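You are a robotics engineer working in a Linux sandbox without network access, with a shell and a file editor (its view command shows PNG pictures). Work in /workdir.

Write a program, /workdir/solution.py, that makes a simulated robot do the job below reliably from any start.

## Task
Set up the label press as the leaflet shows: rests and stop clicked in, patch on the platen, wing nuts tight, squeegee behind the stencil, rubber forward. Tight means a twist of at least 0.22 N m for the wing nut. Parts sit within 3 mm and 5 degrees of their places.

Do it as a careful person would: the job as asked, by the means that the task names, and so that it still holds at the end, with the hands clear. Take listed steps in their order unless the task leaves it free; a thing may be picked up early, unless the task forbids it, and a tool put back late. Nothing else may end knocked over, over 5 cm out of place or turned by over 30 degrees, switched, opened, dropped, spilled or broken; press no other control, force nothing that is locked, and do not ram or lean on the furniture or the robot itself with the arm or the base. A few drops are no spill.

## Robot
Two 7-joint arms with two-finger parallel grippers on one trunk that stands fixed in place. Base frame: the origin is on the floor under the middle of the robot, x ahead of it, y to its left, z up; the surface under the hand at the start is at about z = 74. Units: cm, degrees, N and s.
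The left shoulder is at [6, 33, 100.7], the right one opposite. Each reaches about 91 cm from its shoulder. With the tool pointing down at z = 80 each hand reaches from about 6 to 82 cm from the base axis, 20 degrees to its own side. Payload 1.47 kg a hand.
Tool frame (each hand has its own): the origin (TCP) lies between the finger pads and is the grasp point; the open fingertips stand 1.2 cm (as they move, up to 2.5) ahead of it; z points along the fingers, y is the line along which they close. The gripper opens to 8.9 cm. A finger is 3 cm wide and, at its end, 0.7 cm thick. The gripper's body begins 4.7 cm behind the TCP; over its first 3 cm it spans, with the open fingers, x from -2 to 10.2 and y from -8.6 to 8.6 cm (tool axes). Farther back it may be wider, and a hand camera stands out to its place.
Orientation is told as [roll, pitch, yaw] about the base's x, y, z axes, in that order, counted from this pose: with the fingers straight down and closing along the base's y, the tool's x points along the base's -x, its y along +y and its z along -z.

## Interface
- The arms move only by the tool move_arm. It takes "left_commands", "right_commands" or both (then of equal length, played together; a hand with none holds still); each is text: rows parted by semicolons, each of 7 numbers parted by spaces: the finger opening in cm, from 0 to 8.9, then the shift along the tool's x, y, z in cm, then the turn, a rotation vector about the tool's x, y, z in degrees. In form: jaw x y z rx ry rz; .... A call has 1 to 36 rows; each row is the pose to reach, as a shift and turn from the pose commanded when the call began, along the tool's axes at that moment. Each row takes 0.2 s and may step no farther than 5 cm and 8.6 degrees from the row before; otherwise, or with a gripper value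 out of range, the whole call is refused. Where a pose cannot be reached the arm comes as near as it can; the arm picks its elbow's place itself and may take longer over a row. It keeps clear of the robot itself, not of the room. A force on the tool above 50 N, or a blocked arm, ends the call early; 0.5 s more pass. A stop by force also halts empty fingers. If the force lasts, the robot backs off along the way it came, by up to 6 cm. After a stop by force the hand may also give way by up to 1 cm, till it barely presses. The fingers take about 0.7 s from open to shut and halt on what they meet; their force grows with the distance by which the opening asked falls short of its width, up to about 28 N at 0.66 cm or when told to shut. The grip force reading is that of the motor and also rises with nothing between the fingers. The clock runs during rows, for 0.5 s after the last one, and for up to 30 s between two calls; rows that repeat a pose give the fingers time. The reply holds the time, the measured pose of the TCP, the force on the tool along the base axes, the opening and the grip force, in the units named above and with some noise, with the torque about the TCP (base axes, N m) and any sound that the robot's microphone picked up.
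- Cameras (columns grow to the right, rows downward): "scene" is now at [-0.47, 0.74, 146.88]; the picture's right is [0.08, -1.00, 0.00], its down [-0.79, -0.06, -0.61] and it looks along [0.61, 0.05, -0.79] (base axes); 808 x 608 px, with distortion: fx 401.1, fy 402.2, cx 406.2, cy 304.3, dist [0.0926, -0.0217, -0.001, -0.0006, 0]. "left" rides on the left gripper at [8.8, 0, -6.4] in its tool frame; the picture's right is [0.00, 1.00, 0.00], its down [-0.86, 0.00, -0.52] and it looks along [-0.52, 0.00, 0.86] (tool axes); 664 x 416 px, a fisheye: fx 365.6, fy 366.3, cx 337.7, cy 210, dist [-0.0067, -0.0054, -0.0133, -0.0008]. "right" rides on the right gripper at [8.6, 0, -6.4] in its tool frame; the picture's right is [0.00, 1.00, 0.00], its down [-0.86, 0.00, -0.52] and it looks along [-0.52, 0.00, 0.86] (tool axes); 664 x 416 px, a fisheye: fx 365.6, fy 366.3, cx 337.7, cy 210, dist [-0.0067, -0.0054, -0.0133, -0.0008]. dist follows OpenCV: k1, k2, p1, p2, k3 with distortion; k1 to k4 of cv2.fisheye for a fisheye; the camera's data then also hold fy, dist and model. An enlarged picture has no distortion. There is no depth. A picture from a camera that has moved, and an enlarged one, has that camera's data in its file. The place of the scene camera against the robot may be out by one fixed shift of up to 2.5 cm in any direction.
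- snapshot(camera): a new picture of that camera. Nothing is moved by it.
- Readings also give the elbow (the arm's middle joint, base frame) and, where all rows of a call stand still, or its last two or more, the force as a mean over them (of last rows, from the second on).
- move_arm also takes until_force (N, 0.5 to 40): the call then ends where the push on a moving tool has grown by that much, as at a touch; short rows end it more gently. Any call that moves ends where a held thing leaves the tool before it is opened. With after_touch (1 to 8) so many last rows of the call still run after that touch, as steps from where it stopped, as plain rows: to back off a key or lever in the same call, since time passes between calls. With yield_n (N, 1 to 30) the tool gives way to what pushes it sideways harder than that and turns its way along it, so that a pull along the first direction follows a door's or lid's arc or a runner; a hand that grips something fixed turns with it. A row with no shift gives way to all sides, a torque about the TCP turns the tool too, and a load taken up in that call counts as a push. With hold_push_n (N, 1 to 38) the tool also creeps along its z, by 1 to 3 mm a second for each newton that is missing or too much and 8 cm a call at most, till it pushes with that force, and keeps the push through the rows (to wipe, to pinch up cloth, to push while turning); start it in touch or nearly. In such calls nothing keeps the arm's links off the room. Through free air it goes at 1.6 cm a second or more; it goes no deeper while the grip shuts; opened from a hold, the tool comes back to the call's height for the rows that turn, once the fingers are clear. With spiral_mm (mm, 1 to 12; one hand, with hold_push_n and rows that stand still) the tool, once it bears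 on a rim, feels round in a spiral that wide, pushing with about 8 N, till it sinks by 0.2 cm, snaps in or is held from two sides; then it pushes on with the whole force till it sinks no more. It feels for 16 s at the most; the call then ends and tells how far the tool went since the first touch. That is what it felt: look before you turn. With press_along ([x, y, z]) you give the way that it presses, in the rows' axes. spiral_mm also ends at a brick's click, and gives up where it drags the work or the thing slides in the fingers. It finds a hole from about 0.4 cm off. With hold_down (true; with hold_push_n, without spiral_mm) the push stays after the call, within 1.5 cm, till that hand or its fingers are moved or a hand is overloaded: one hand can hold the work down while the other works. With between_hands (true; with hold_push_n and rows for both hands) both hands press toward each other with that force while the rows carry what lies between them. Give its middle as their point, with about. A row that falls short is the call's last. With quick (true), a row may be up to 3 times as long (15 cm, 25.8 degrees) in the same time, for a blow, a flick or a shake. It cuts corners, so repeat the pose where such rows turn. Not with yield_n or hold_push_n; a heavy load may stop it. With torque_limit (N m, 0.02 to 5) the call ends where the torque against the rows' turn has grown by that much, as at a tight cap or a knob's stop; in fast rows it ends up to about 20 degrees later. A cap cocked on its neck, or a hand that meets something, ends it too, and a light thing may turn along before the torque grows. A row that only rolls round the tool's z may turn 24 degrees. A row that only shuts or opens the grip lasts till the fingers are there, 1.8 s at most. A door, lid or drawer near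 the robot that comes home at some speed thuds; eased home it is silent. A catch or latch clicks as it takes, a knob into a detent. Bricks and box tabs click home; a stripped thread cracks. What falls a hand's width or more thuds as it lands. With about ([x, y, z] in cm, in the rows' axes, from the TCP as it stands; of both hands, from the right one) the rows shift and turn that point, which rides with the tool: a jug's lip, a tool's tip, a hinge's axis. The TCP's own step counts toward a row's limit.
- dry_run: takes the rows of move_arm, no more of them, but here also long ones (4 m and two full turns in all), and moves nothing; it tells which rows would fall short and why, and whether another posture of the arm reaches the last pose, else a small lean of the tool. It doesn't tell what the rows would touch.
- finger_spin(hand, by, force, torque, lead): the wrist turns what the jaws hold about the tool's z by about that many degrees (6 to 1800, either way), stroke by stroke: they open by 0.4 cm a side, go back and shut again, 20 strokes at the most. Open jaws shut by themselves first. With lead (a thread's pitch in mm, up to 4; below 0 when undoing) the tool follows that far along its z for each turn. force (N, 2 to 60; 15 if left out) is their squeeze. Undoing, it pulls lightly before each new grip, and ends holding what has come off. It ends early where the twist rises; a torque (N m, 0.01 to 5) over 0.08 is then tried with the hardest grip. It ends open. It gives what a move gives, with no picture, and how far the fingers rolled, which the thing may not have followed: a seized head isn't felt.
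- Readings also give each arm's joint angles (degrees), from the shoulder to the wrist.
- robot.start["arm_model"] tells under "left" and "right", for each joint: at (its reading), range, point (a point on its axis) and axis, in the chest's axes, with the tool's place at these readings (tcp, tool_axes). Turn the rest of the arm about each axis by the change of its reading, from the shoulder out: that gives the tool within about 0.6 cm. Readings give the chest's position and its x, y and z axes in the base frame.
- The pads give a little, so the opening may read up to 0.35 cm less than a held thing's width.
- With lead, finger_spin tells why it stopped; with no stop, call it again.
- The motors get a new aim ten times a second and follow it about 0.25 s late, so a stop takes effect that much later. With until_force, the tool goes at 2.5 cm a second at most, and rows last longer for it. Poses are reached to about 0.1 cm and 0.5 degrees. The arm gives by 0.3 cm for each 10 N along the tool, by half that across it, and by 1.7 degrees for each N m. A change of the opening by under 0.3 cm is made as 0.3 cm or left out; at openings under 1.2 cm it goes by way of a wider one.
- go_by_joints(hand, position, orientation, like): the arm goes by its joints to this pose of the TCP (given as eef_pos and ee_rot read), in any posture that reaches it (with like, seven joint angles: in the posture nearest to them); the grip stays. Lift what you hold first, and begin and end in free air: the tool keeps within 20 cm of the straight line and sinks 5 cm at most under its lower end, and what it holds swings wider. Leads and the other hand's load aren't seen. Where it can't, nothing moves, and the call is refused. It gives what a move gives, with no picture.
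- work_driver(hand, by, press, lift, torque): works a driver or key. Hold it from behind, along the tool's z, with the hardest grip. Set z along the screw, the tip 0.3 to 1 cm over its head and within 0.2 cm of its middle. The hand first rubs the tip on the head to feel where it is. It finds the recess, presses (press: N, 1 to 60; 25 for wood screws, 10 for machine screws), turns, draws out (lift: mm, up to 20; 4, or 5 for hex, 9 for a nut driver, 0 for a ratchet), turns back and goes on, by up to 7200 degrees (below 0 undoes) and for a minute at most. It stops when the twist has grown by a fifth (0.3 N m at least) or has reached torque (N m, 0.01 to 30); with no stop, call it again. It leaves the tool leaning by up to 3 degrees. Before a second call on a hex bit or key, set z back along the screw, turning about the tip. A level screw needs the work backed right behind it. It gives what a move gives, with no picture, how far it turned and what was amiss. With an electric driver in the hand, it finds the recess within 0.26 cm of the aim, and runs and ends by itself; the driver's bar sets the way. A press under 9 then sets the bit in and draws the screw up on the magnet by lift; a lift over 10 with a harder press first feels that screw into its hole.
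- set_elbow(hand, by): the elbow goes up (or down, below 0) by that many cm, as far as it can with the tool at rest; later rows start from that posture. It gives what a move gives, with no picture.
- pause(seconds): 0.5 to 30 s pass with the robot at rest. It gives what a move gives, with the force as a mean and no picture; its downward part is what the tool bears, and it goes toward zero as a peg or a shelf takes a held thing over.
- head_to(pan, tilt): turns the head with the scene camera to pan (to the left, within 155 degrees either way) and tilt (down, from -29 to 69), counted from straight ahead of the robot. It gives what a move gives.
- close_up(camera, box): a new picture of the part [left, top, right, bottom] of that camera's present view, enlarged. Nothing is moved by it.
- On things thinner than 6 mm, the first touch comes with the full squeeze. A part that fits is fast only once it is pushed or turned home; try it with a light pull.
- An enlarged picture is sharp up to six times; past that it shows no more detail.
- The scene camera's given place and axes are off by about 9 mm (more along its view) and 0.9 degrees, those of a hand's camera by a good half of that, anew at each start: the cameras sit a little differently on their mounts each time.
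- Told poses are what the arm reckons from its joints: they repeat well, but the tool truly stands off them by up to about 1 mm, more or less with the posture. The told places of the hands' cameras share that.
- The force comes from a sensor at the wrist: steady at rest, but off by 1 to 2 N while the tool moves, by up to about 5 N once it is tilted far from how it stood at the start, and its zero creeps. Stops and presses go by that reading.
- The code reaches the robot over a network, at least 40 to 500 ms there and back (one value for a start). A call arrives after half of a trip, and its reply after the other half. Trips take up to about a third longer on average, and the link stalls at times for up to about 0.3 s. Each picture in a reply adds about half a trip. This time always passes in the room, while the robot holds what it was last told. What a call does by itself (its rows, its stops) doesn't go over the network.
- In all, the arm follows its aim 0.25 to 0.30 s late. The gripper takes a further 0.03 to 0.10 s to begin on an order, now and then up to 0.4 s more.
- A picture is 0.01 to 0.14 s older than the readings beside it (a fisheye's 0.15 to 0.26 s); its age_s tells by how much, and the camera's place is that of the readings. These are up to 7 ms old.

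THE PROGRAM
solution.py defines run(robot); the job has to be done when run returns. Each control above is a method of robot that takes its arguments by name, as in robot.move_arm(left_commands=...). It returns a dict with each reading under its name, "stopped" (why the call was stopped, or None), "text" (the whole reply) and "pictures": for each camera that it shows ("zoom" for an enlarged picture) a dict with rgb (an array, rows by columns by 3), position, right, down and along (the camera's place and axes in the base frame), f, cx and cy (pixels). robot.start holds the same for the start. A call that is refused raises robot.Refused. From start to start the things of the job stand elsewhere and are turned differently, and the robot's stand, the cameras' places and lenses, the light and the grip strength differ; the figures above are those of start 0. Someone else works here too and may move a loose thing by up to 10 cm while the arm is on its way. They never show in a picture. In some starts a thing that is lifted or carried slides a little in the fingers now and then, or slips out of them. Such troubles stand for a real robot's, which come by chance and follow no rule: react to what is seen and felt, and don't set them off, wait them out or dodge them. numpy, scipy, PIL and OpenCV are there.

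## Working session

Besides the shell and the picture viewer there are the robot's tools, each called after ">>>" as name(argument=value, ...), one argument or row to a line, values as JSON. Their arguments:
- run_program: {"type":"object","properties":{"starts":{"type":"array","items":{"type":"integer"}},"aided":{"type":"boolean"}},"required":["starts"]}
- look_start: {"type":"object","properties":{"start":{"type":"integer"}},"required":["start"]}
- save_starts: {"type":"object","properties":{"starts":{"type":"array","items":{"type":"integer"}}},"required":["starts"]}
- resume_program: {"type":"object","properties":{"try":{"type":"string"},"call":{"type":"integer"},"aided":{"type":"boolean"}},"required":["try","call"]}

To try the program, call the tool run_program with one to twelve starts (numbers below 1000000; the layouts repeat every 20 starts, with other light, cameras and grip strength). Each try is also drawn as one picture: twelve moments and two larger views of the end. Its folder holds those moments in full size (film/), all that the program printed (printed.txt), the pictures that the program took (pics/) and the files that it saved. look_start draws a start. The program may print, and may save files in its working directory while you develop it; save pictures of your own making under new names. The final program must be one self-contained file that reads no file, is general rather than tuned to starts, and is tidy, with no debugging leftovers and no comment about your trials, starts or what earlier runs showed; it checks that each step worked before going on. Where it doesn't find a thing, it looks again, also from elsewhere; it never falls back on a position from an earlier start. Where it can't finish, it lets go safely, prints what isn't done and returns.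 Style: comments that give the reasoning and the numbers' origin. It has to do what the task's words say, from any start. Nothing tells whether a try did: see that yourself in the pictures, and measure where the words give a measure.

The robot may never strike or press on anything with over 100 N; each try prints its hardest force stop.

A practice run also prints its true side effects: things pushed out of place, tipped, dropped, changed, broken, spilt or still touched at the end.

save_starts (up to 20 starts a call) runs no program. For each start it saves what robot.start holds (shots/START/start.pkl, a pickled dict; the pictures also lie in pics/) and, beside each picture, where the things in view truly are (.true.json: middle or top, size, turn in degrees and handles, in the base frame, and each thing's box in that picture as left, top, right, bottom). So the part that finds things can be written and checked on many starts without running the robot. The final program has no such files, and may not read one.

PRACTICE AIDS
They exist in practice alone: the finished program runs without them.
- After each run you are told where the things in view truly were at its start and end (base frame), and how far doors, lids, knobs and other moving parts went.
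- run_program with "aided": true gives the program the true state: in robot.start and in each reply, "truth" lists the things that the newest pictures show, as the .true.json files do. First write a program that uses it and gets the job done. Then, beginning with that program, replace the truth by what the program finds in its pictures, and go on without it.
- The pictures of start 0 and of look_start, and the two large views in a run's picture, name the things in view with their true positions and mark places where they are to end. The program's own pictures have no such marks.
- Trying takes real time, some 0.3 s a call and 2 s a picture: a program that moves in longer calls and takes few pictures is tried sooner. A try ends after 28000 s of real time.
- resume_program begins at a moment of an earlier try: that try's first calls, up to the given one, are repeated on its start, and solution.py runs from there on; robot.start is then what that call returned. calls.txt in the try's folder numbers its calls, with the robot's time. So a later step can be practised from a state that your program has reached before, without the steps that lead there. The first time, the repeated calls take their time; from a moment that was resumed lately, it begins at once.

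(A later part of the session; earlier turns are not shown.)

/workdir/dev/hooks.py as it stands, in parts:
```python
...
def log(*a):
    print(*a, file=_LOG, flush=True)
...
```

```bash
cd /workdir; cat > dev/lg.sh <<'E'
#!/bin/bash
# compact log view: lg.sh run_dir
sed -e 's/np.float64//g' -e "s/'//g" -e 's/"[a-z]* joints allow a turn about the tools z of": \[[^]]*\]//' -e 's/{}//' -e 's/  */ /g' -e 's/\[ /[/g' -e 's/ \]/]/g' -e 's/, / /g' -e 's/until_force/uf/' -e 's/q357 \[[^]]*\]//' -e 's/-0\.0 /0 /g' -e 's/\b0\.0\b/0/g' -e 's/stopped in row/row/' -e 's/(\(right\|left\) hand)://' -e 's/the force on the tool changed by as much.*as was asked[^{]*/touch/' -e 's/\.000//' -e 's/ move / /' -e 's/  */ /g' -e 's/ *$//' /workdir/runs/$1/log.txt
E
dev/lg.sh 011_start18 | grep -v "^ #" | tail -n +14 | cut -c1-170; dev/lg.sh 011_start18 | grep "{" | grep -v "{uf" | cut -c1-250; grep -h "STOP" runs/011_start1*/log.txt | sed 's/.*STOP//; s/{.*//; s/row [0-9]*//' | sort | uniq -c
```

```text
 plate 54.87988997458949
 plate 47.98105945499607
 plate 39.95952296480247
 plate 76.26135030731675
 plate 22.00814861465658
 plate 70.99102949580006
 plate 73.20874247984335
 plate 73.44830663246081
 plate -0.5195195984704472
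 finds stop [(0.83 0.2 -29.0 3.4 up)] vs truth [-0.12 -0.01 0.07] tilt 0
PICK stop right cost 0 width 1.6 [0.2 -28.99 3.41]
 confirm stop [0.03 -0.01 0. 0. 0. -6.55] vs truth [-0.09 -0.03 0.07] tilt 0 score 0.79
 grip stop [-0.01 0.08 -0.07 0.16 -0.75 -0.25] moved mid [-0.04 0.07 -0.07] 0.7607450824949668 vs truth [-0.06 -0.03 0.07] tilt 0
 grip stop [-0.02 -0.07 0.13 0.11 0.02 0.02] moved mid [-0.02 -0.07 0.13] 0.7960148812866722 vs truth [-0.09 0.01 0.08] tilt 1
 press [0. 0.02 0. 0. 0. -0.01] abs [54.5 5. 74.06]
 lower left -0.26
 lower left 0.14
 lower left 0.14
 lower left 0.15
 tip over final top 0.06
 tip over final top 0.06
 tip over final top -0.05
 tip over final top -0.06
vs truth [-0.11 0. 0.06] tilt 0
 finds rest [(0.86 -3.0 -19.5 2.7 up)] vs truth [-0.1 -0.01 0.12] tilt 0
PICK rest right cost 0 width 1.8 [-2.98 -19.49 2.66]
 confirm rest [0.01 0. 0. 0. 0. -13.66] vs truth [-0.08 -0.01 0.12] tilt 0 score 0.79
 grip rest [-0.06 -0. 0.17 -0.14 -1.87 -0.2] moved mid [-0.15 0. 0.17] 0.7811185884294898 vs truth [-0.21 -0.09 -0.05] tilt 0
 grip rest [-0.14 -0.06 0.11 -0.24 0.9 -0.14] moved mid [-0.1 -0.05 0.12] 0.7822838281373231 vs truth [-0.18 -0.24 -0.23] tilt 2
 press [0.02 -0.03 0. 0. 0. -0.01] abs [54.51 4.94 74.06]
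 lower left 0.51
 lower left 0.93
 lower left 0.92
 lower left 0.92
 tip over final top 0.06
 tip over final top 0.05
 tip over final top 0.04
 tip over final top -0.05
vs truth [-0.08 -0.05 0.11] tilt 0
 finds rest [(0.85 -1.4 -24.2 2.7 up)] vs truth [-0.12 0.04 0.12] tilt 0
PICK rest right cost 0 width 1.8 [-1.4 -24.23 2.66]
 confirm rest [0.04 -0.01 0. 0. 0. -16.96] vs truth [-0.08 0.03 0.12] tilt 0 score 0.73
 grip rest [-0.35 0.06 0.18 -0.04 1.56 -0.07] moved mid [-0.28 0.06 0.18] 0.7859964968889167 vs truth [-0.31 0.01 -0.13] tilt 0
 grip rest [-0.1 -0.11 0.12 -0.1 1.17 -0.02] moved mid [-0.04 -0.1 0.12] 0.7948259386495041 vs truth [-0.2 -0.27 -0.29] tilt 2
 press [0.05 0.02 0. 0. 0. 0.01] abs [54.55 5. 74.06]
 lower left 0.41
 lower left 0.81
 lower left 0.81
 lower left 0.81
 tip over final top 0.05
 tip over final top 0.01
 tip over final top -0.07
 tip over final top -0.08
vs truth [-0.05 0. 0.11] tilt 0
 finds platen [(0.76 -21.3 30.8 1.1 up) (0.35 -39.5 53.6 1.1 up)] vs truth [0.06 0.04 0.07] tilt 0
PICK platen left cost 0 width 5.6 [-21.34 30.76 1.11]
 confirm platen [0.03 -0.12 0. 0. 0. 0.] vs truth [0.05 0.17 0.07] tilt 0 score 0.74
 grip platen [-0.05 -0.01 0.21 -0.24 -0.23 -0.11] moved mid [-0.06 -0. 0.21] 0.8062544446253284 vs truth [0.11 0.01 -0.08] tilt 0
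 grip platen [-0.02 -0.01 0.42 1.1 -1.21 0.65] moved mid [-0.06 -0.05 0.41] 0.6347369516880127 vs truth [0.1 -0.09 0.2] tilt 1
 press [0.03 -0.08 0. 0. 0. -0.06] abs [54.62 4.85 74.08]
 lower left 0.70
.89
right_grasp_force: 0
right_joint angles: [-18.9 -49.5 -2.2 150.5 -1.9 79.1 -152.6]
right_elbow: [-11.91 -27.09 123.68]
left joints allow a turn about the tools z of: [130.0 -270.0]
the left tool went since the first touch: [0.08 0 -0.3]
chest position: [-0.01 -0.01 100.7]
chest axes: [[1.0 0 01] [0 1.0 -0.0001] [-0.0001 0.0001 1.0]]
head pan tilt: [3.0 57.9]
 lower left -0.12
vs truth [0.08 -0.08 0.08] tilt 0
 finds patch [(0.85 -9.5 -40.3 1.9 up)] vs truth [-0.09 -0.01 0.12] tilt 0
PICK patch right cost 0 width 5.2 [-9.46 -40.29 1.86]
 confirm patch [0.02 -0.01 0. 0. 0. 0.19] vs truth [-0.06 -0.01 0.12] tilt 0 score 0.85
 grip patch [-0.15 0.04 0.13 -0.82 -0.13 0.15] moved mid [-0.16 0.07 0.13] 0.8792328080172909 vs truth [-0.12 0.08 -0.11] tilt 1
 grip patch [-0.01 -0.07 -0.03 0.17 0.15 0.1] moved mid [-0. -0.08 -0.03] 0.8742728293421795 vs truth [-0.09 -0.06 -0.07] tilt 0
 press [0.02 0.01 0. 0. 0. 0.05] abs [54.52 4.99 74.06]
 lower left -0.31
vs truth [-0.08 -0.02 0.31] tilt 0
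 finds spacer [(0.82 7.8 -20.0 0.4 up)] vs truth [-0.08 0.01 0.07] tilt 0
PICK spacer right cost 0 width 2.4 [7.83 -19.96 0.41]
 confirm spacer [0.01 0.01 0. 0. 0. -3.34] vs truth [-0.07 0.02 0.07] tilt 0 score 0.86
 grip spacer [0.06 0.03 0.05 0.44 -1.78 0.1] moved mid [-0.01 0.01 0.05] 0.8627475299328224 vs truth [-0.13 -0.03 0.07] tilt 0
 grip spacer [-0.06 0.01 0. 0.12 0.76 0.17] moved mid [-0.03 0. 0.] 0.8718469067412367 vs truth [-0.14 -0.07 -0.02] tilt 2
 press [0.04 0.01 0. 0. 0. 0.09] abs [54.54 4.98 74.06]
 lower left 4.94
er_gap: 2.4
right_grasp_force: 28.0
right_joint angles: [30.8 26.5 5.8 111.3 -4.7 40.5 10.7]
right_elbow: [21.01 -23.49 124.61]
right joints allow a turn about the tools z of: [200.0 -220.0]
the right tool went since the first touch: [-0.11 -0.15 -0.11]
chest position: [0 -0.02 100.7]
chest axes: [[1.0 0 01] [0 1.0 0] [-0.0001 0 1.0]]
head pan tilt: [3.0 57.9]
 lower left -0.15
vs truth [-0.12 -0.05 0.06] tilt 0
 finds spacer [(0.85 11.4 -37.5 0.4 up)] vs truth [-0. -0.02 0.07] tilt 0
PICK spacer right cost 0 width 2.4 [11.42 -37.49 0.41]
 confirm spacer [-0.01 -0.03 0. 0. 0. 2.96] vs truth [-0.01 -0.05 0.07] tilt 0 score 0.80
 grip spacer [-0.04 0.06 0.14 0.29 -1.57 0.03] moved mid [-0.1 0.05 0.14] 0.8812899122419605 vs truth [-0.15 -0.01 -0.04] tilt 0
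 grip spacer [-0.03 -0.03 0.01 0.02 -0.61 -0.08] moved mid [-0.06 -0.03 0.01] 0.8782919686957823 vs truth [-0.16 -0.12 -0.1] tilt 1
 press [0.04 0. 0. 0. 0. -0.09] abs [54.53 4.98 74.06]
 lower left 4.96
 -17.41 120.31]
right joints allow a turn about the tools z of: [190.0 -220.0]
the right tool went since the first touch: [-0.03 -0.06 -5.08]
chest position: [0 -0.02 100.7]
chest axes: [[1.0 0 0] [0 1.0 0] [0 0 1.0]]
head pan tilt: [3.0 57.9]
row 3 it sank and bears again or is held from two sides; the commanded pose is now the measured one
 lower left -0.16
vs truth [-0.15 -0.04 0.06] tilt 0
 finds screen [(0.82 -0.8 34.6 0.9 up) (0.76 0.1 35.1 0.9 up)] vs truth [0.1 -0.03 0.07] tilt 0
PICK screen left cost 0 width 3.2 [-0.81 34.6 0.91]
 confirm screen [0.03 -0.03 0. 0. 0. -0.01] vs truth [0.06 -0.01 0.07] tilt 0 score 0.82
 grip screen [0.03 -0. -0. 0.02 -0.13 0.21] moved mid [-0. -0. -0.] 0.7020713157728139 vs truth [0.08 0.02 0.07] tilt 0
 grip screen [-0.03 -0.05 0.02 -0.18 -0.25 -0.18] moved mid [-0.02 -0.05 -0.] 0.7872435594945779 vs truth [0.05 -0.09 0.08] tilt 0
 press [0.06 -0.06 0. 0. 0. -0.06] abs [54.65 4.87 74.08]
 lower left 0.02
vs truth [0. -0.12 0.08] tilt 0
 finds bar [(0.85 -27.9 10.8 0.5 up)] vs truth [0.06 0.02 0.07] tilt 0
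PICK bar right cost 0 width 2.4 [-27.93 10.83 0.51]
 confirm bar [0.14 0.03 0. 0. 0. -0.02] vs truth [-0.08 0.03 0.07] tilt 0 score 0.88
 grip bar [0.03 -0.03 -0.01 0.65 -0.27 0.22] moved mid [0.02 -0.05 -0.01] 0.8556384901631087 vs truth [-0.11 -0. 0.07] tilt 0
 grip bar [0.01 -0.02 0.01 -0.59 0.27 -0.06] moved mid [0.02 0.01 0.01] 0.8602163519682998 vs truth [-0.03 0. 0.05] tilt 1
 press [0.04 0.02 0. 0. 0. -0.06] abs [54.53 5. 74.06]
 lower left -0.05
vs truth [-0.07 0. 0.06] tilt 0
 finds squeegee [(0.81 -21.5 -33.3 0.8 up)] vs truth [-0.08 -0.12 0.07] tilt 0
PICK squeegee left cost 0 width 4.2 [-21.46 -33.3 0.81]
 confirm squeegee [0.03 -0.13 0. 0. 0. 0.14] vs truth [0.05 -0.15 0.07] tilt 0 score 0.66
TROUBLE the fingers shut to 0 cm on the squeegee
Traceback (most recent call last):
 File "solution.py" line 1429 in run
 try: _run(_Robot(robot))
 ~~~~^^^^^^^^^^^^^^^
 File "solution.py" line 1355 in run
 arm,goal,left=fit(bench,name,G,entry)
 ~~~^^^^^^^^^^^^^^^^^^^^
 File "solution.py" line 1332 in fit
 arm,goal=fetch(bench,name,[bench.press@g for g in local],entry+2)
 ~~~~~^^^^^^^^^^^^^^^^^^^^^^^^^^^^^^^^^^^^^^^^^^^^^^^^^^^
 File "solution.py" line 1303 in fetch
 pick(bench thing direct.arm direct.grasp)
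 ~~~~^^^^^^^^^^^^^^^^^^^^^^^^^^^^^^^^^^^^^^^^
 File "solution.py" line 1410 in g
 r=f(*a **k)
 File "solution.py" line 1239 in pick
 raise Trouble(f"the fingers shut to {arm.gap} cm on the {thing.name}")
<run_path>.Trouble: the fingers shut to 0 cm on the squeegee

cpu 45
 #314 531s l 3 jaw [0] {hold_push_n: 8 spiral_mm: 4} [-14.88 -0.26 5.14] [1.7 0.8 90.0] F [0.4 2.9 5.1] M [-0.05 0.32 -0.01] gap 5.61 { the left tool went since the first touch: [0.08 0 -0.3]}
 #404 682s r 3 jaw [0] {hold_push_n: 8 spiral_mm: 4} [-4.06 -5.63 6.1] [0.2 2.0 -151.2] F [1.8 1.0 6.3] M [0.07 -0.01 0.02] gap 2.4 { the right tool went since the first touch: [-0.11 -0.15 -0.11]}
 #452 756s r 3 jaw [0] {hold_push_n: 8 spiral_mm: 4} [-3.92 5.53 6.19] [0.2 2.3 -150.5] F [0.2 -0.5 0.4] M [0.05 0.06 0.02] gap 2.24 STOP row 3 it sank and bears again or is held from two sides; the commanded pose is now the measured one { the right 
 raise Trouble(f"the fingers shut to {arm.gap} cm on the {thing.name}")
      8  stopped in  (left hand): the force on the tool changed by as much as was asked; the commanded pose now lies on the row's line, as far along as the tool got 
      1  stopped in  (right hand): it sank and bears again, or is held from two sides; the commanded pose is now the measured one 
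     26  stopped in  (right hand): the force on the tool changed by as much as was asked; the commanded pose now lies on the row's line, as far along as the tool got 
      1  stopped in  (right hand): the force on the tool passed its limit at 50 N (the readings are from after the stop); the commanded pose is now the measured one 
```

```bash
cd /workdir; dev/lg.sh 011_start15 | awk '/finds rest/{n++} n>=2' | grep -v "^ #.* [rl] [0-9]* jaw \[[0-9.]*\] \[" | grep -v "picture\|go_b" | cut -c1-170 | head -90; dev/lg.sh 011_start15 | awk '/PICK patch/{n++} n>=1' | head -20| cut -c1-170
```

```text
 finds rest [(0.8 -0.9 -19.1 2.7 up)] vs truth [-0. -0.03 0.08] tilt 0
PICK rest left cost 0 width 1.8 [-0.87 -19.1 2.71]
 confirm rest [0.07 -0.02 0. 0. 0. 9.07] vs truth [0.07 -0.04 0.08] tilt 0 score 0.64
 #192 311s l 11 jaw [3.200] {uf: 4} [-0.74 -19.1 5.34] [-0.3 -0.1 138.3] F [-0.5 0 0] M [-0.02 -0.07 0.01] gap 3.23
 grip rest [-0.09 0.02 0.12 0.2 -1.35 0.02] moved mid [-0.15 0.01 0.12] 0.7913089191298225 vs truth [-0.08 0.01 -0.09] tilt 0
 grip rest [-0.02 0.02 -0.03 -0. 0.2 -0.06] moved mid [-0.01 0.02 -0.03] 0.7517562731142146 vs truth [-0.13 0.04 -0.12] tilt 1
 press [0.05 -0.04 0. 0. 0. -0.07] abs [54.65 4.93 74.1]
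 #208 331s l 11 jaw [0] {uf: 4} [-20.59 6.88 6.33] [0.2 1.3 149.8] F [-0.5 0.1 0] M [-0.04 -0.06 0] gap 1.82 STOP row 7 touch
 lower left 0.61
 #209 332s l 9 jaw [0] {uf: 4} [-20.57 6.87 6.33] [0.2 1.3 149.8] F [-0.5 0.1 0.3] M [-0.02 -0.06 0.01] gap 1.82 STOP row 2 touch
 lower left 1.01
 #210 333s l 9 jaw [0] {uf: 4} [-20.55 6.84 6.33] [0.2 1.3 150.3] F [-0.6 0.1 0.4] M [-0.05 -0.08 0] gap 1.82 STOP row 3 touch
 lower left 1.01
 #211 334s l 9 jaw [0] {uf: 4} [-20.6 6.84 6.33] [0.2 1.3 150.3] F [-0.6 0.1 0.2] M [-0.02 -0.06 0] gap 1.82 STOP row 3 touch
 lower left 1.01
 #220 348s l 11 jaw [0] {uf: 4} [-20.72 6.96 6.88] [0.2 1.3 150.3] F [-0.6 0.1 0.2] M [-0.03 -0.08 0.01] gap 0
 #221 349s l 3 jaw [0] {uf: 10} [-20.76 6.97 6.58] [0.2 1.3 150.3] F [-0.6 0 0.1] M [0 -0.09 0] gap 0
 tip over final top -0.27
 #222 350s l 3 jaw [0] {uf: 10} [-20.75 6.98 6.22] [0.2 1.3 150.3] F [-0.4 -0.1 0.1] M [0 -0.06 0] gap 0
 tip over final top -0.63
 #223 351s l 4 jaw [0] {uf: 10} [-20.7 6.93 6.06] [0.2 1.3 150.3] F [-0.5 0.3 2.4] M [-0.03 -0.07 0] gap 0
 tip over final top -0.79
 #224 353s l 3 jaw [0] {uf: 10} [-20.63 6.92 6.03] [0.2 1.3 150.3] F [-0.1 2.3 9.7] M [0.04 0.05 -0.03] gap 0
 tip over final top -0.82
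vs truth [2.25 -0.07 -0.15] tilt 90
 finds rest [(0.82 -0.8 -24.1 2.7 up)] vs truth [-0.07 0.01 0.08] tilt 0
PICK rest right cost 0 width 1.8 [-0.83 -24.05 2.71]
 confirm rest [0.13 0.05 0. 0. 0. -3.4] vs truth [0.06 0.06 0.08] tilt 0 score 0.75
 #251 394s r 11 jaw [3.200] {uf: 4} [-0.74 -23.98 5.37] [0 0 -154.5] F [0.2 0.1 0.2] M [-0.01 0.04 0.01] gap 3.2
 grip rest [-0.54 -0.11 0.35 -0.66 2.01 -0.3] moved mid [-0.45 -0.08 0.34] 0.7832252112526926 vs truth [-0.25 -0.02 -0.28] tilt 0
 grip rest [0.02 0.01 0.07 -0.02 -0.77 -0.26] moved mid [-0.02 0.01 0.06] 0.8169856556342234 vs truth [-0.2 -0.23 -0.32] tilt 2
 press [0.03 0.05 0. 0. 0. 0.01] abs [54.62 5.01 73.97]
 #271 418s r 12 jaw [0] {uf: 4} [-20.34 -6.5 6.38] [-0.6 -1.3 -120.6] F [0.1 0.6 0.3] M [-0.08 0.01 0.01] gap 1.75 STOP row 9 touch
 lower left 0.48
 #272 419s r 8 jaw [0] {uf: 4} [-20.36 -6.56 6.38] [-0.6 -1.3 -120.6] F [0 0.3 0.6] M [-0.06 0.03 0.02] gap 1.75 STOP row 3 touch
 lower left 0.88
 #273 420s r 8 jaw [0] {uf: 4} [-20.33 -6.52 6.38] [-0.6 -1.3 -120.6] F [0 0.4 0.3] M [-0.06 0.03 0.01] gap 1.75 STOP row 3 touch
 lower left 0.88
 #274 421s r 8 jaw [0] {uf: 4} [-20.35 -6.52 6.38] [-0.6 -1.3 -120.6] F [-0.1 0.2 0] M [-0.04 0 0] gap 1.75 STOP row 3 touch
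 lower left 0.88
 #283 435s r 11 jaw [0] {uf: 4} [-20.82 -6.96 6.74] [-0.6 -1.3 -120.6] F [-0.1 0.5 0] M [-0.08 0.01 0.01] gap 0
 #284 436s r 4 jaw [0] {uf: 10} [-20.83 -6.96 6.4] [-0.6 -1.3 -120.6] F [-0.1 0.5 0] M [-0.08 -0.02 0.02] gap 0
 tip over final top -0.33
 #285 438s r 3 jaw [0] {uf: 10} [-20.79 -6.95 6.05] [-0.6 -1.3 -120.6] F [0.1 0.5 0.2] M [-0.07 0.03 0.01] gap 0
 tip over final top -0.68
 #286 439s r 3 jaw [0] {uf: 10} [-20.79 -6.96 5.83] [-0.6 -1.3 -120.6] F [-0.4 0 0.2] M [-0.01 -0.05 0.01] gap 0
 tip over final top -0.90
 #287 440s r 3 jaw [0] {uf: 10} [-20.8 -6.95 5.47] [-0.6 -1.3 -120.6] F [-0.1 0.2 -0.1] M [-0.03 0.02 0.02] gap 0
 tip over final top -1.26
vs truth [1.61 1.93 -0.28] tilt 90
 finds platen [(0.81 -13.2 31.2 1.2 up)] vs truth [0.02 -0.09 0.03] tilt 0
PICK platen left cost 0 width 5.6 [-13.2 31.23 1.16]
 confirm platen [-0.01 -0.1 0. 0. 0. -0.02] vs truth [0.05 -0. 0.03] tilt 0 score 0.77
 #316 483s l 11 jaw [7] {uf: 4} [-13.17 31.34 2.76] [-0.3 0 -106.5] F [-0.5 -0.1 0.5] M [0 -0.07 0.01] gap 6.96
 grip platen [-0.06 0. 0.05 0.27 0.49 -0.21] moved mid [-0.04 -0.01 0.05] 0.7955911947832047 vs truth [0.05 0.08 0.02] tilt 0
 grip platen [0.07 0.02 0.01 0.15 -0.07 0.11] moved mid [0.07 0.01 0.01] 0.827051459979476 vs truth [0.05 -0.1 -0.02] tilt 0
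 press [0.07 -0.03 0. 0. 0. -0.1] abs [54.67 4.94 74.1]
 #338 514s l 14 jaw [0] {uf: 4} [-14.99 -0.01 4.64] [0.4 -0.2 89.9] F [-0.7 0.2 -0.2] M [-0.06 -0.1 0.05] gap 5.61 STOP row 14 touch
 lower left -0.16
vs truth [-0.03 -0.05 0.1] tilt 0
 finds patch [(0.88 -19.2 -38.3 1.9 up)] vs truth [-0.04 0.12 0.08] tilt 0
PICK patch right cost 0 width 5.2 [-19.18 -38.27 1.91]
 confirm patch [0.01 -0.03 0. 0. 0. 0.02] vs truth [-0.04 0.15 0.08] tilt 0 score 0.86
 #366 552s r 10 jaw [6.600] {uf: 4} [-19.22 -38.27 4.07] [0.1 0.3 -109.9] F [0 0.1 -0.3] M [-0.02 0.01 0.01] gap 6.57
TROUBLE the fingers shut to 1.45 cm on the patch
Traceback (most recent call last):
 File "solution.py" line 1429 in run
 try: _run(_Robot(robot))
 ~~~~^^^^^^^^^^^^^^^
 File "solution.py" line 1355 in run
 arm,goal,left=fit(bench,name,G,entry)
 ~~~^^^^^^^^^^^^^^^^^^^^
 File "solution.py" line 1332 in fit
 arm,goal=fetch(bench,name,[bench.press@g for g in local],entry+2)
 ~~~~~^^^^^^^^^^^^^^^^^^^^^^^^^^^^^^^^^^^^^^^^^^^^^^^^^^^
 File "solution.py" line 1303 in fetch
 pick(bench thing direct.arm direct.grasp)
 ~~~~^^^^^^^^^^^^^^^^^^^^^^^^^^^^^^^^^^^^^^^^
 File "solution.py" line 1410 in g
 r=f(*a **k)
 File "solution.py" line 1239 in pick
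 raise Trouble(f"the fingers shut to {arm.gap} cm on the {thing.name}")
<run_path>.Trouble: the fingers shut to 1.45 cm on the patch

cpu 39
PICK patch right cost 0 width 5.2 [-19.18 -38.27 1.91]
 #356 539s r 4 jaw [8.900] [-19.23 -38.24 9.99] [0.2 0.3 -109.9] F [-0.1 0.4 0.1] M [-0.06 -0.01 0.01] gap 8.88
 #357 540s r 1 jaw [8.900] [-19.13 -38.24 10.11] [-0.2 0.1 -109.9] F [0.1 0.4 0] M [-0.06 0.03 0] gap 8.88
 #359 picture r
 confirm patch [0.01 -0.03 0. 0. 0. 0.02] vs truth [-0.04 0.15 0.08] tilt 0 score 0.86
 #360 543s r 2 jaw [6.600] [-19.13 -38.23 10.12] [0 -0.3 -109.9] F [0.1 0.6 0] M [-0.09 0.03 0.01] gap 6.57
 #361 545s r 5 jaw [6.600] [-19.23 -38.25 7.07] [-0.3 0.1 -109.9] F [-0.1 0.6 0.1] M [-0.1 0 0.01] gap 6.57
 #362 546s r 2 jaw [6.600] [-19.11 -38.24 7.09] [0.2 0.3 -109.9] F [-0.1 0.4 0] M [-0.06 0 0.01] gap 6.57
 #363 547s r 2 jaw [6.600] [-19.2 -38.24 7.09] [-0.1 -0.4 -110.4] F [-0.1 0.5 0.2] M [-0.07 0 0.01] gap 6.57
 #364 548s r 2 jaw [6.600] [-19.2 -38.24 7.11] [0.2 0.3 -109.9] F [0 0.2 0.1] M [-0.04 0.01 0.01] gap 6.57
 #365 549s r 2 jaw [6.600] [-19.13 -38.23 7.08] [-0.1 -0.4 -109.9] F [-0.2 0.7 0.3] M [-0.12 -0.01 0.01] gap 6.57
 #366 552s r 10 jaw [6.600] {uf: 4} [-19.22 -38.27 4.07] [0.1 0.3 -109.9] F [0 0.1 -0.3] M [-0.02 0.01 0.01] gap 6.57
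 #367 552s r 2 jaw [6.600] [-19.2 -38.27 4.09] [0.2 0.3 -109.9] F [-0.2 0.3 0.1] M [-0.05 -0.01 0.01] gap 6.57
 #368 554s r 2 jaw [6.600] [-19.08 -38.26 4.1] [-0.1 -0.4 -109.9] F [0.1 0.4 -0.1] M [-0.07 0.02 0] gap 6.57
 #369 555s r 2 jaw [6.600] [-19.2 -38.17 4.01] [-0.3 0.1 -109.9] F [-0.2 0.3 0] M [-0.05 -0.02 0.01] gap 6.57
 #370 556s r 2 jaw [6.600] [-19.22 -38.25 4.1] [0.1 0.3 -109.9] F [-0.1 0.8 -0.1] M [-0.12 0 0.01] gap 6.57
 #371 557s r 2 jaw [6.600] [-19.21 -38.23 4.1] [-0.2 -0.4 -109.8] F [0.2 0.3 0] M [-0.06 0.04 0.01] gap 6.57
 #372 558s r 2 jaw [0] [-19.06 -38.29 4.61] [0.3 0 -109.8] F [-0.3 0.5 2.3] M [0 0.06 0.02] gap 1.45 STOP row 1 the force on the tool passed its limit at 50 N (the readin
TROUBLE the fingers shut to 1.45 cm on the patch
Traceback (most recent call last):
```

View /workdir/runs/011_start15/film.png

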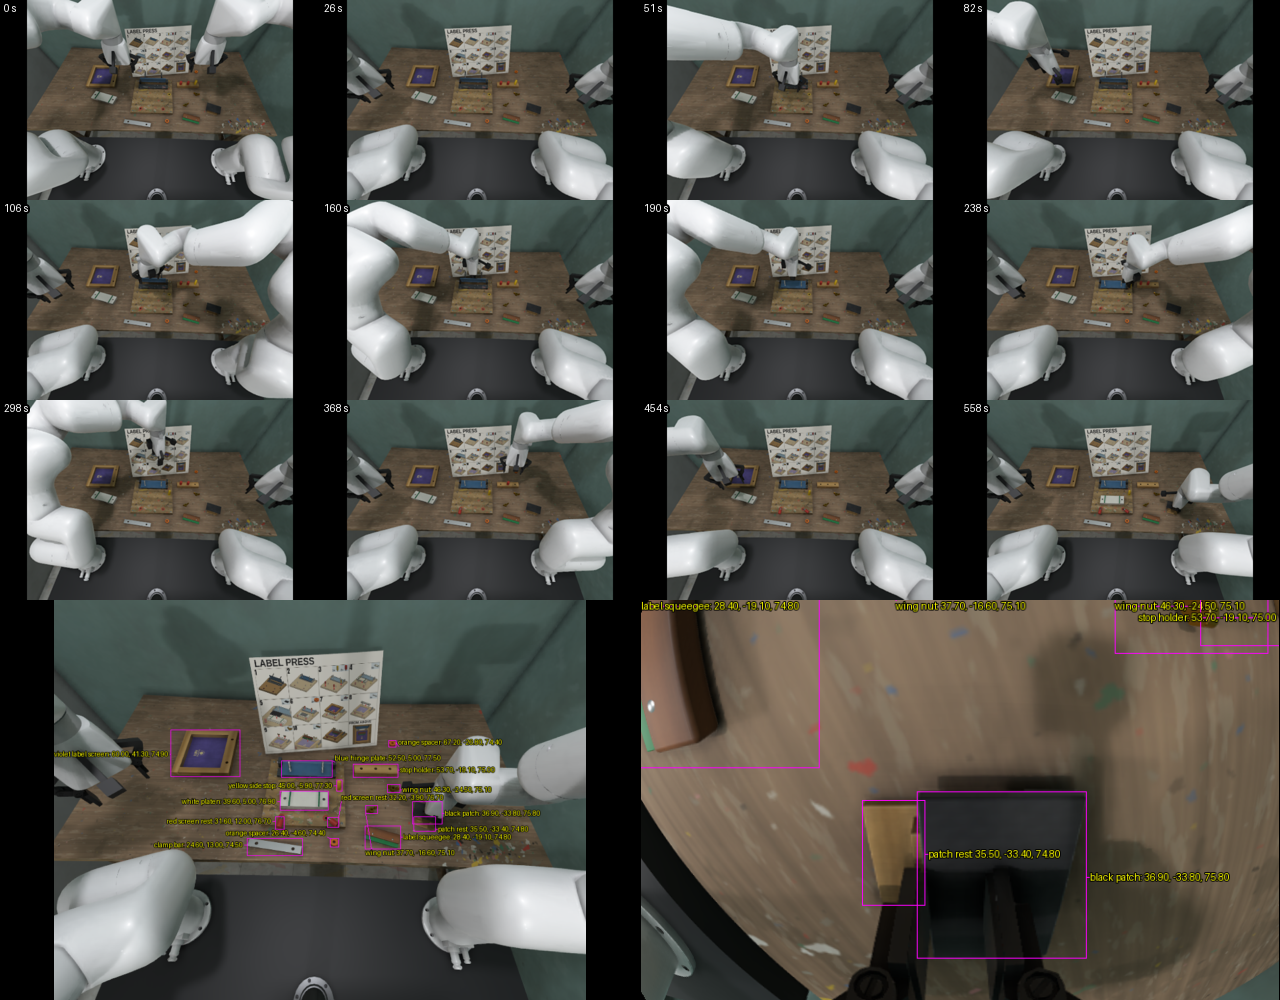

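```bash
cd /workdir; ls -la src dev runs | head -100; wc -l src/*; cat dev/build.sh
```

```text
dev:
total 128
drwxr-xr-x 2 agent agent 4096 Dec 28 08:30 .
drwxr-xr-x 8 agent agent 4096 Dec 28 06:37 ..
-rw-r--r-- 1 agent agent 3377 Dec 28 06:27 ba.py
-rw-r--r-- 1 agent agent 1893 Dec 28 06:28 ba2.py
-rw-r--r-- 1 agent agent 4843 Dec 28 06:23 base0.py
-rwxr-xr-x 1 agent agent  316 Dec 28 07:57 build.sh
-rw-r--r-- 1 agent agent 4811 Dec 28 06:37 core1.py
-rw-r--r-- 1 agent agent 4043 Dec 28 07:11 dims.py
-rw-r--r-- 1 agent agent 2130 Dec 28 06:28 e1.py
-rw-r--r-- 1 agent agent 1117 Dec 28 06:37 e2.py
-rw-r--r-- 1 agent agent 1412 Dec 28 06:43 e3.py
-rw-r--r-- 1 agent agent 1239 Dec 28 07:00 e4.py
-rw-r--r-- 1 agent agent 1023 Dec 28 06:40 h.py
-rw-r--r-- 1 agent agent 4688 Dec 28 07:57 hooks.py
-rw-r--r-- 1 agent agent 1277 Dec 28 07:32 lab.py
-rwxr-xr-x 1 agent agent  529 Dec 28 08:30 lg.sh
-rw-r--r-- 1 agent agent 1641 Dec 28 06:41 maps.py
-rw-r--r-- 1 agent agent 1527 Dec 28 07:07 met.py
-rw-r--r-- 1 agent agent  570 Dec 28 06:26 mont.py
-rw-r--r-- 1 agent agent 3799 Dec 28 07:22 prep.py
-rw-r--r-- 1 agent agent 1419 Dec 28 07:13 t1.py
-rw-r--r-- 1 agent agent  656 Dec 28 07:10 t2.py
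-rw-r--r-- 1 agent agent  805 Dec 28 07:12 t3.py
-rw-r--r-- 1 agent agent 2113 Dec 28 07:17 t4.py
-rw-r--r-- 1 agent agent 1934 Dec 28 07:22 t5.py
-rw-r--r-- 1 agent agent  398 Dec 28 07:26 t6.py
-rw-r--r-- 1 agent agent 1601 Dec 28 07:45 t7.py
-rw-r--r-- 1 agent agent 2230 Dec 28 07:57 t8.py
-rw-r--r-- 1 agent agent 2777 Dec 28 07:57 x1.py

runs:
total 124
drwxr-xr-x 31 agent agent 4096 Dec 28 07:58 .
drwxr-xr-x  8 agent agent 4096 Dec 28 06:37 ..
drwxr-xr-x  4 agent agent 4096 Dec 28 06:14 002_start2
drwxr-xr-x  3 agent agent 4096 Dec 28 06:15 003_start2
drwxr-xr-x  4 agent agent 4096 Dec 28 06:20 005_start2
drwxr-xr-x  4 agent agent 4096 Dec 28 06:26 006_start2
drwxr-xr-x  4 agent agent 4096 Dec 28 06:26 006_start23
drwxr-xr-x  4 agent agent 4096 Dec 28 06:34 007_start0
drwxr-xr-x  4 agent agent 4096 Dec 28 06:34 007_start10
drwxr-xr-x  4 agent agent 4096 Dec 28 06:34 007_start13
drwxr-xr-x  4 agent agent 4096 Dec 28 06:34 007_start16
drwxr-xr-x  4 agent agent 4096 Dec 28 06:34 007_start17
drwxr-xr-x  4 agent agent 4096 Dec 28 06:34 007_start6
drwxr-xr-x  4 agent agent 4096 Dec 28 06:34 007_start65
drwxr-xr-x  4 agent agent 4096 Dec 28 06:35 007_start9
drwxr-xr-x  4 agent agent 4096 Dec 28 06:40 008_start2
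drwxr-xr-x  4 agent agent 4096 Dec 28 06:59 009_start17
drwxr-xr-x  4 agent agent 4096 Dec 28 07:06 010_start100
drwxr-xr-x  4 agent agent 4096 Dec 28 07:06 010_start101
drwxr-xr-x  4 agent agent 4096 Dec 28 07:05 010_start102
drwxr-xr-x  4 agent agent 4096 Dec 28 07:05 010_start103
drwxr-xr-x  4 agent agent 4096 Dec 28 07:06 010_start104
drwxr-xr-x  4 agent agent 4096 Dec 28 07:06 010_start106
drwxr-xr-x  4 agent agent 4096 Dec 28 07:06 010_start109
drwxr-xr-x  4 agent agent 4096 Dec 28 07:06 010_start110
drwxr-xr-x  4 agent agent 4096 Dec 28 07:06 010_start112
drwxr-xr-x  4 agent agent 4096 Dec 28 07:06 010_start113
drwxr-xr-x  4 agent agent 4096 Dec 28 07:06 010_start114
drwxr-xr-x  4 agent agent 4096 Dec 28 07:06 010_start116
drwxr-xr-x  4 agent agent 4096 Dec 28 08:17 011_start15
drwxr-xr-x  4 agent agent 4096 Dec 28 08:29 011_start18

src:
total 96
drwxr-xr-x 2 agent agent  4096 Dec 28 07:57 .
drwxr-xr-x 8 agent agent  4096 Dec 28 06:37 ..
-rw-r--r-- 1 agent agent  5516 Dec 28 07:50 a_geometry.py
-rw-r--r-- 1 agent agent  4544 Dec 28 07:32 b_shapes.py
-rw-r--r-- 1 agent agent  7904 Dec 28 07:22 c_vision.py
-rw-r--r-- 1 agent agent 10335 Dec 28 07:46 d_finding.py
-rw-r--r-- 1 agent agent  8207 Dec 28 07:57 e_arm.py
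-rw-r--r-- 1 agent agent  5668 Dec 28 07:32 f_bench.py
-rw-r--r-- 1 agent agent  8457 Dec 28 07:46 g_survey.py
-rw-r--r-- 1 agent agent  8273 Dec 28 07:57 h_plan.py
-rw-r--r-- 1 agent agent  4884 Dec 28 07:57 i_handling.py
  138 src/a_geometry.py
   89 src/b_shapes.py
  156 src/c_vision.py
  196 src/d_finding.py
  157 src/e_arm.py
  119 src/f_bench.py
  180 src/g_survey.py
  159 src/h_plan.py
  118 src/i_handling.py
 1312 total
#!/bin/bash
# build.sh            -> final solution;  build.sh dev [extra.py] -> with logging hooks
cd /workdir
if [ "$1" = dev ]; then cat src/*.py $2 dev/hooks.py > solution.py; else cat src/*.py > solution.py; fi
python -m pyflakes solution.py 2>/dev/null | head; python -c "import solution" && wc -l solution.py
```

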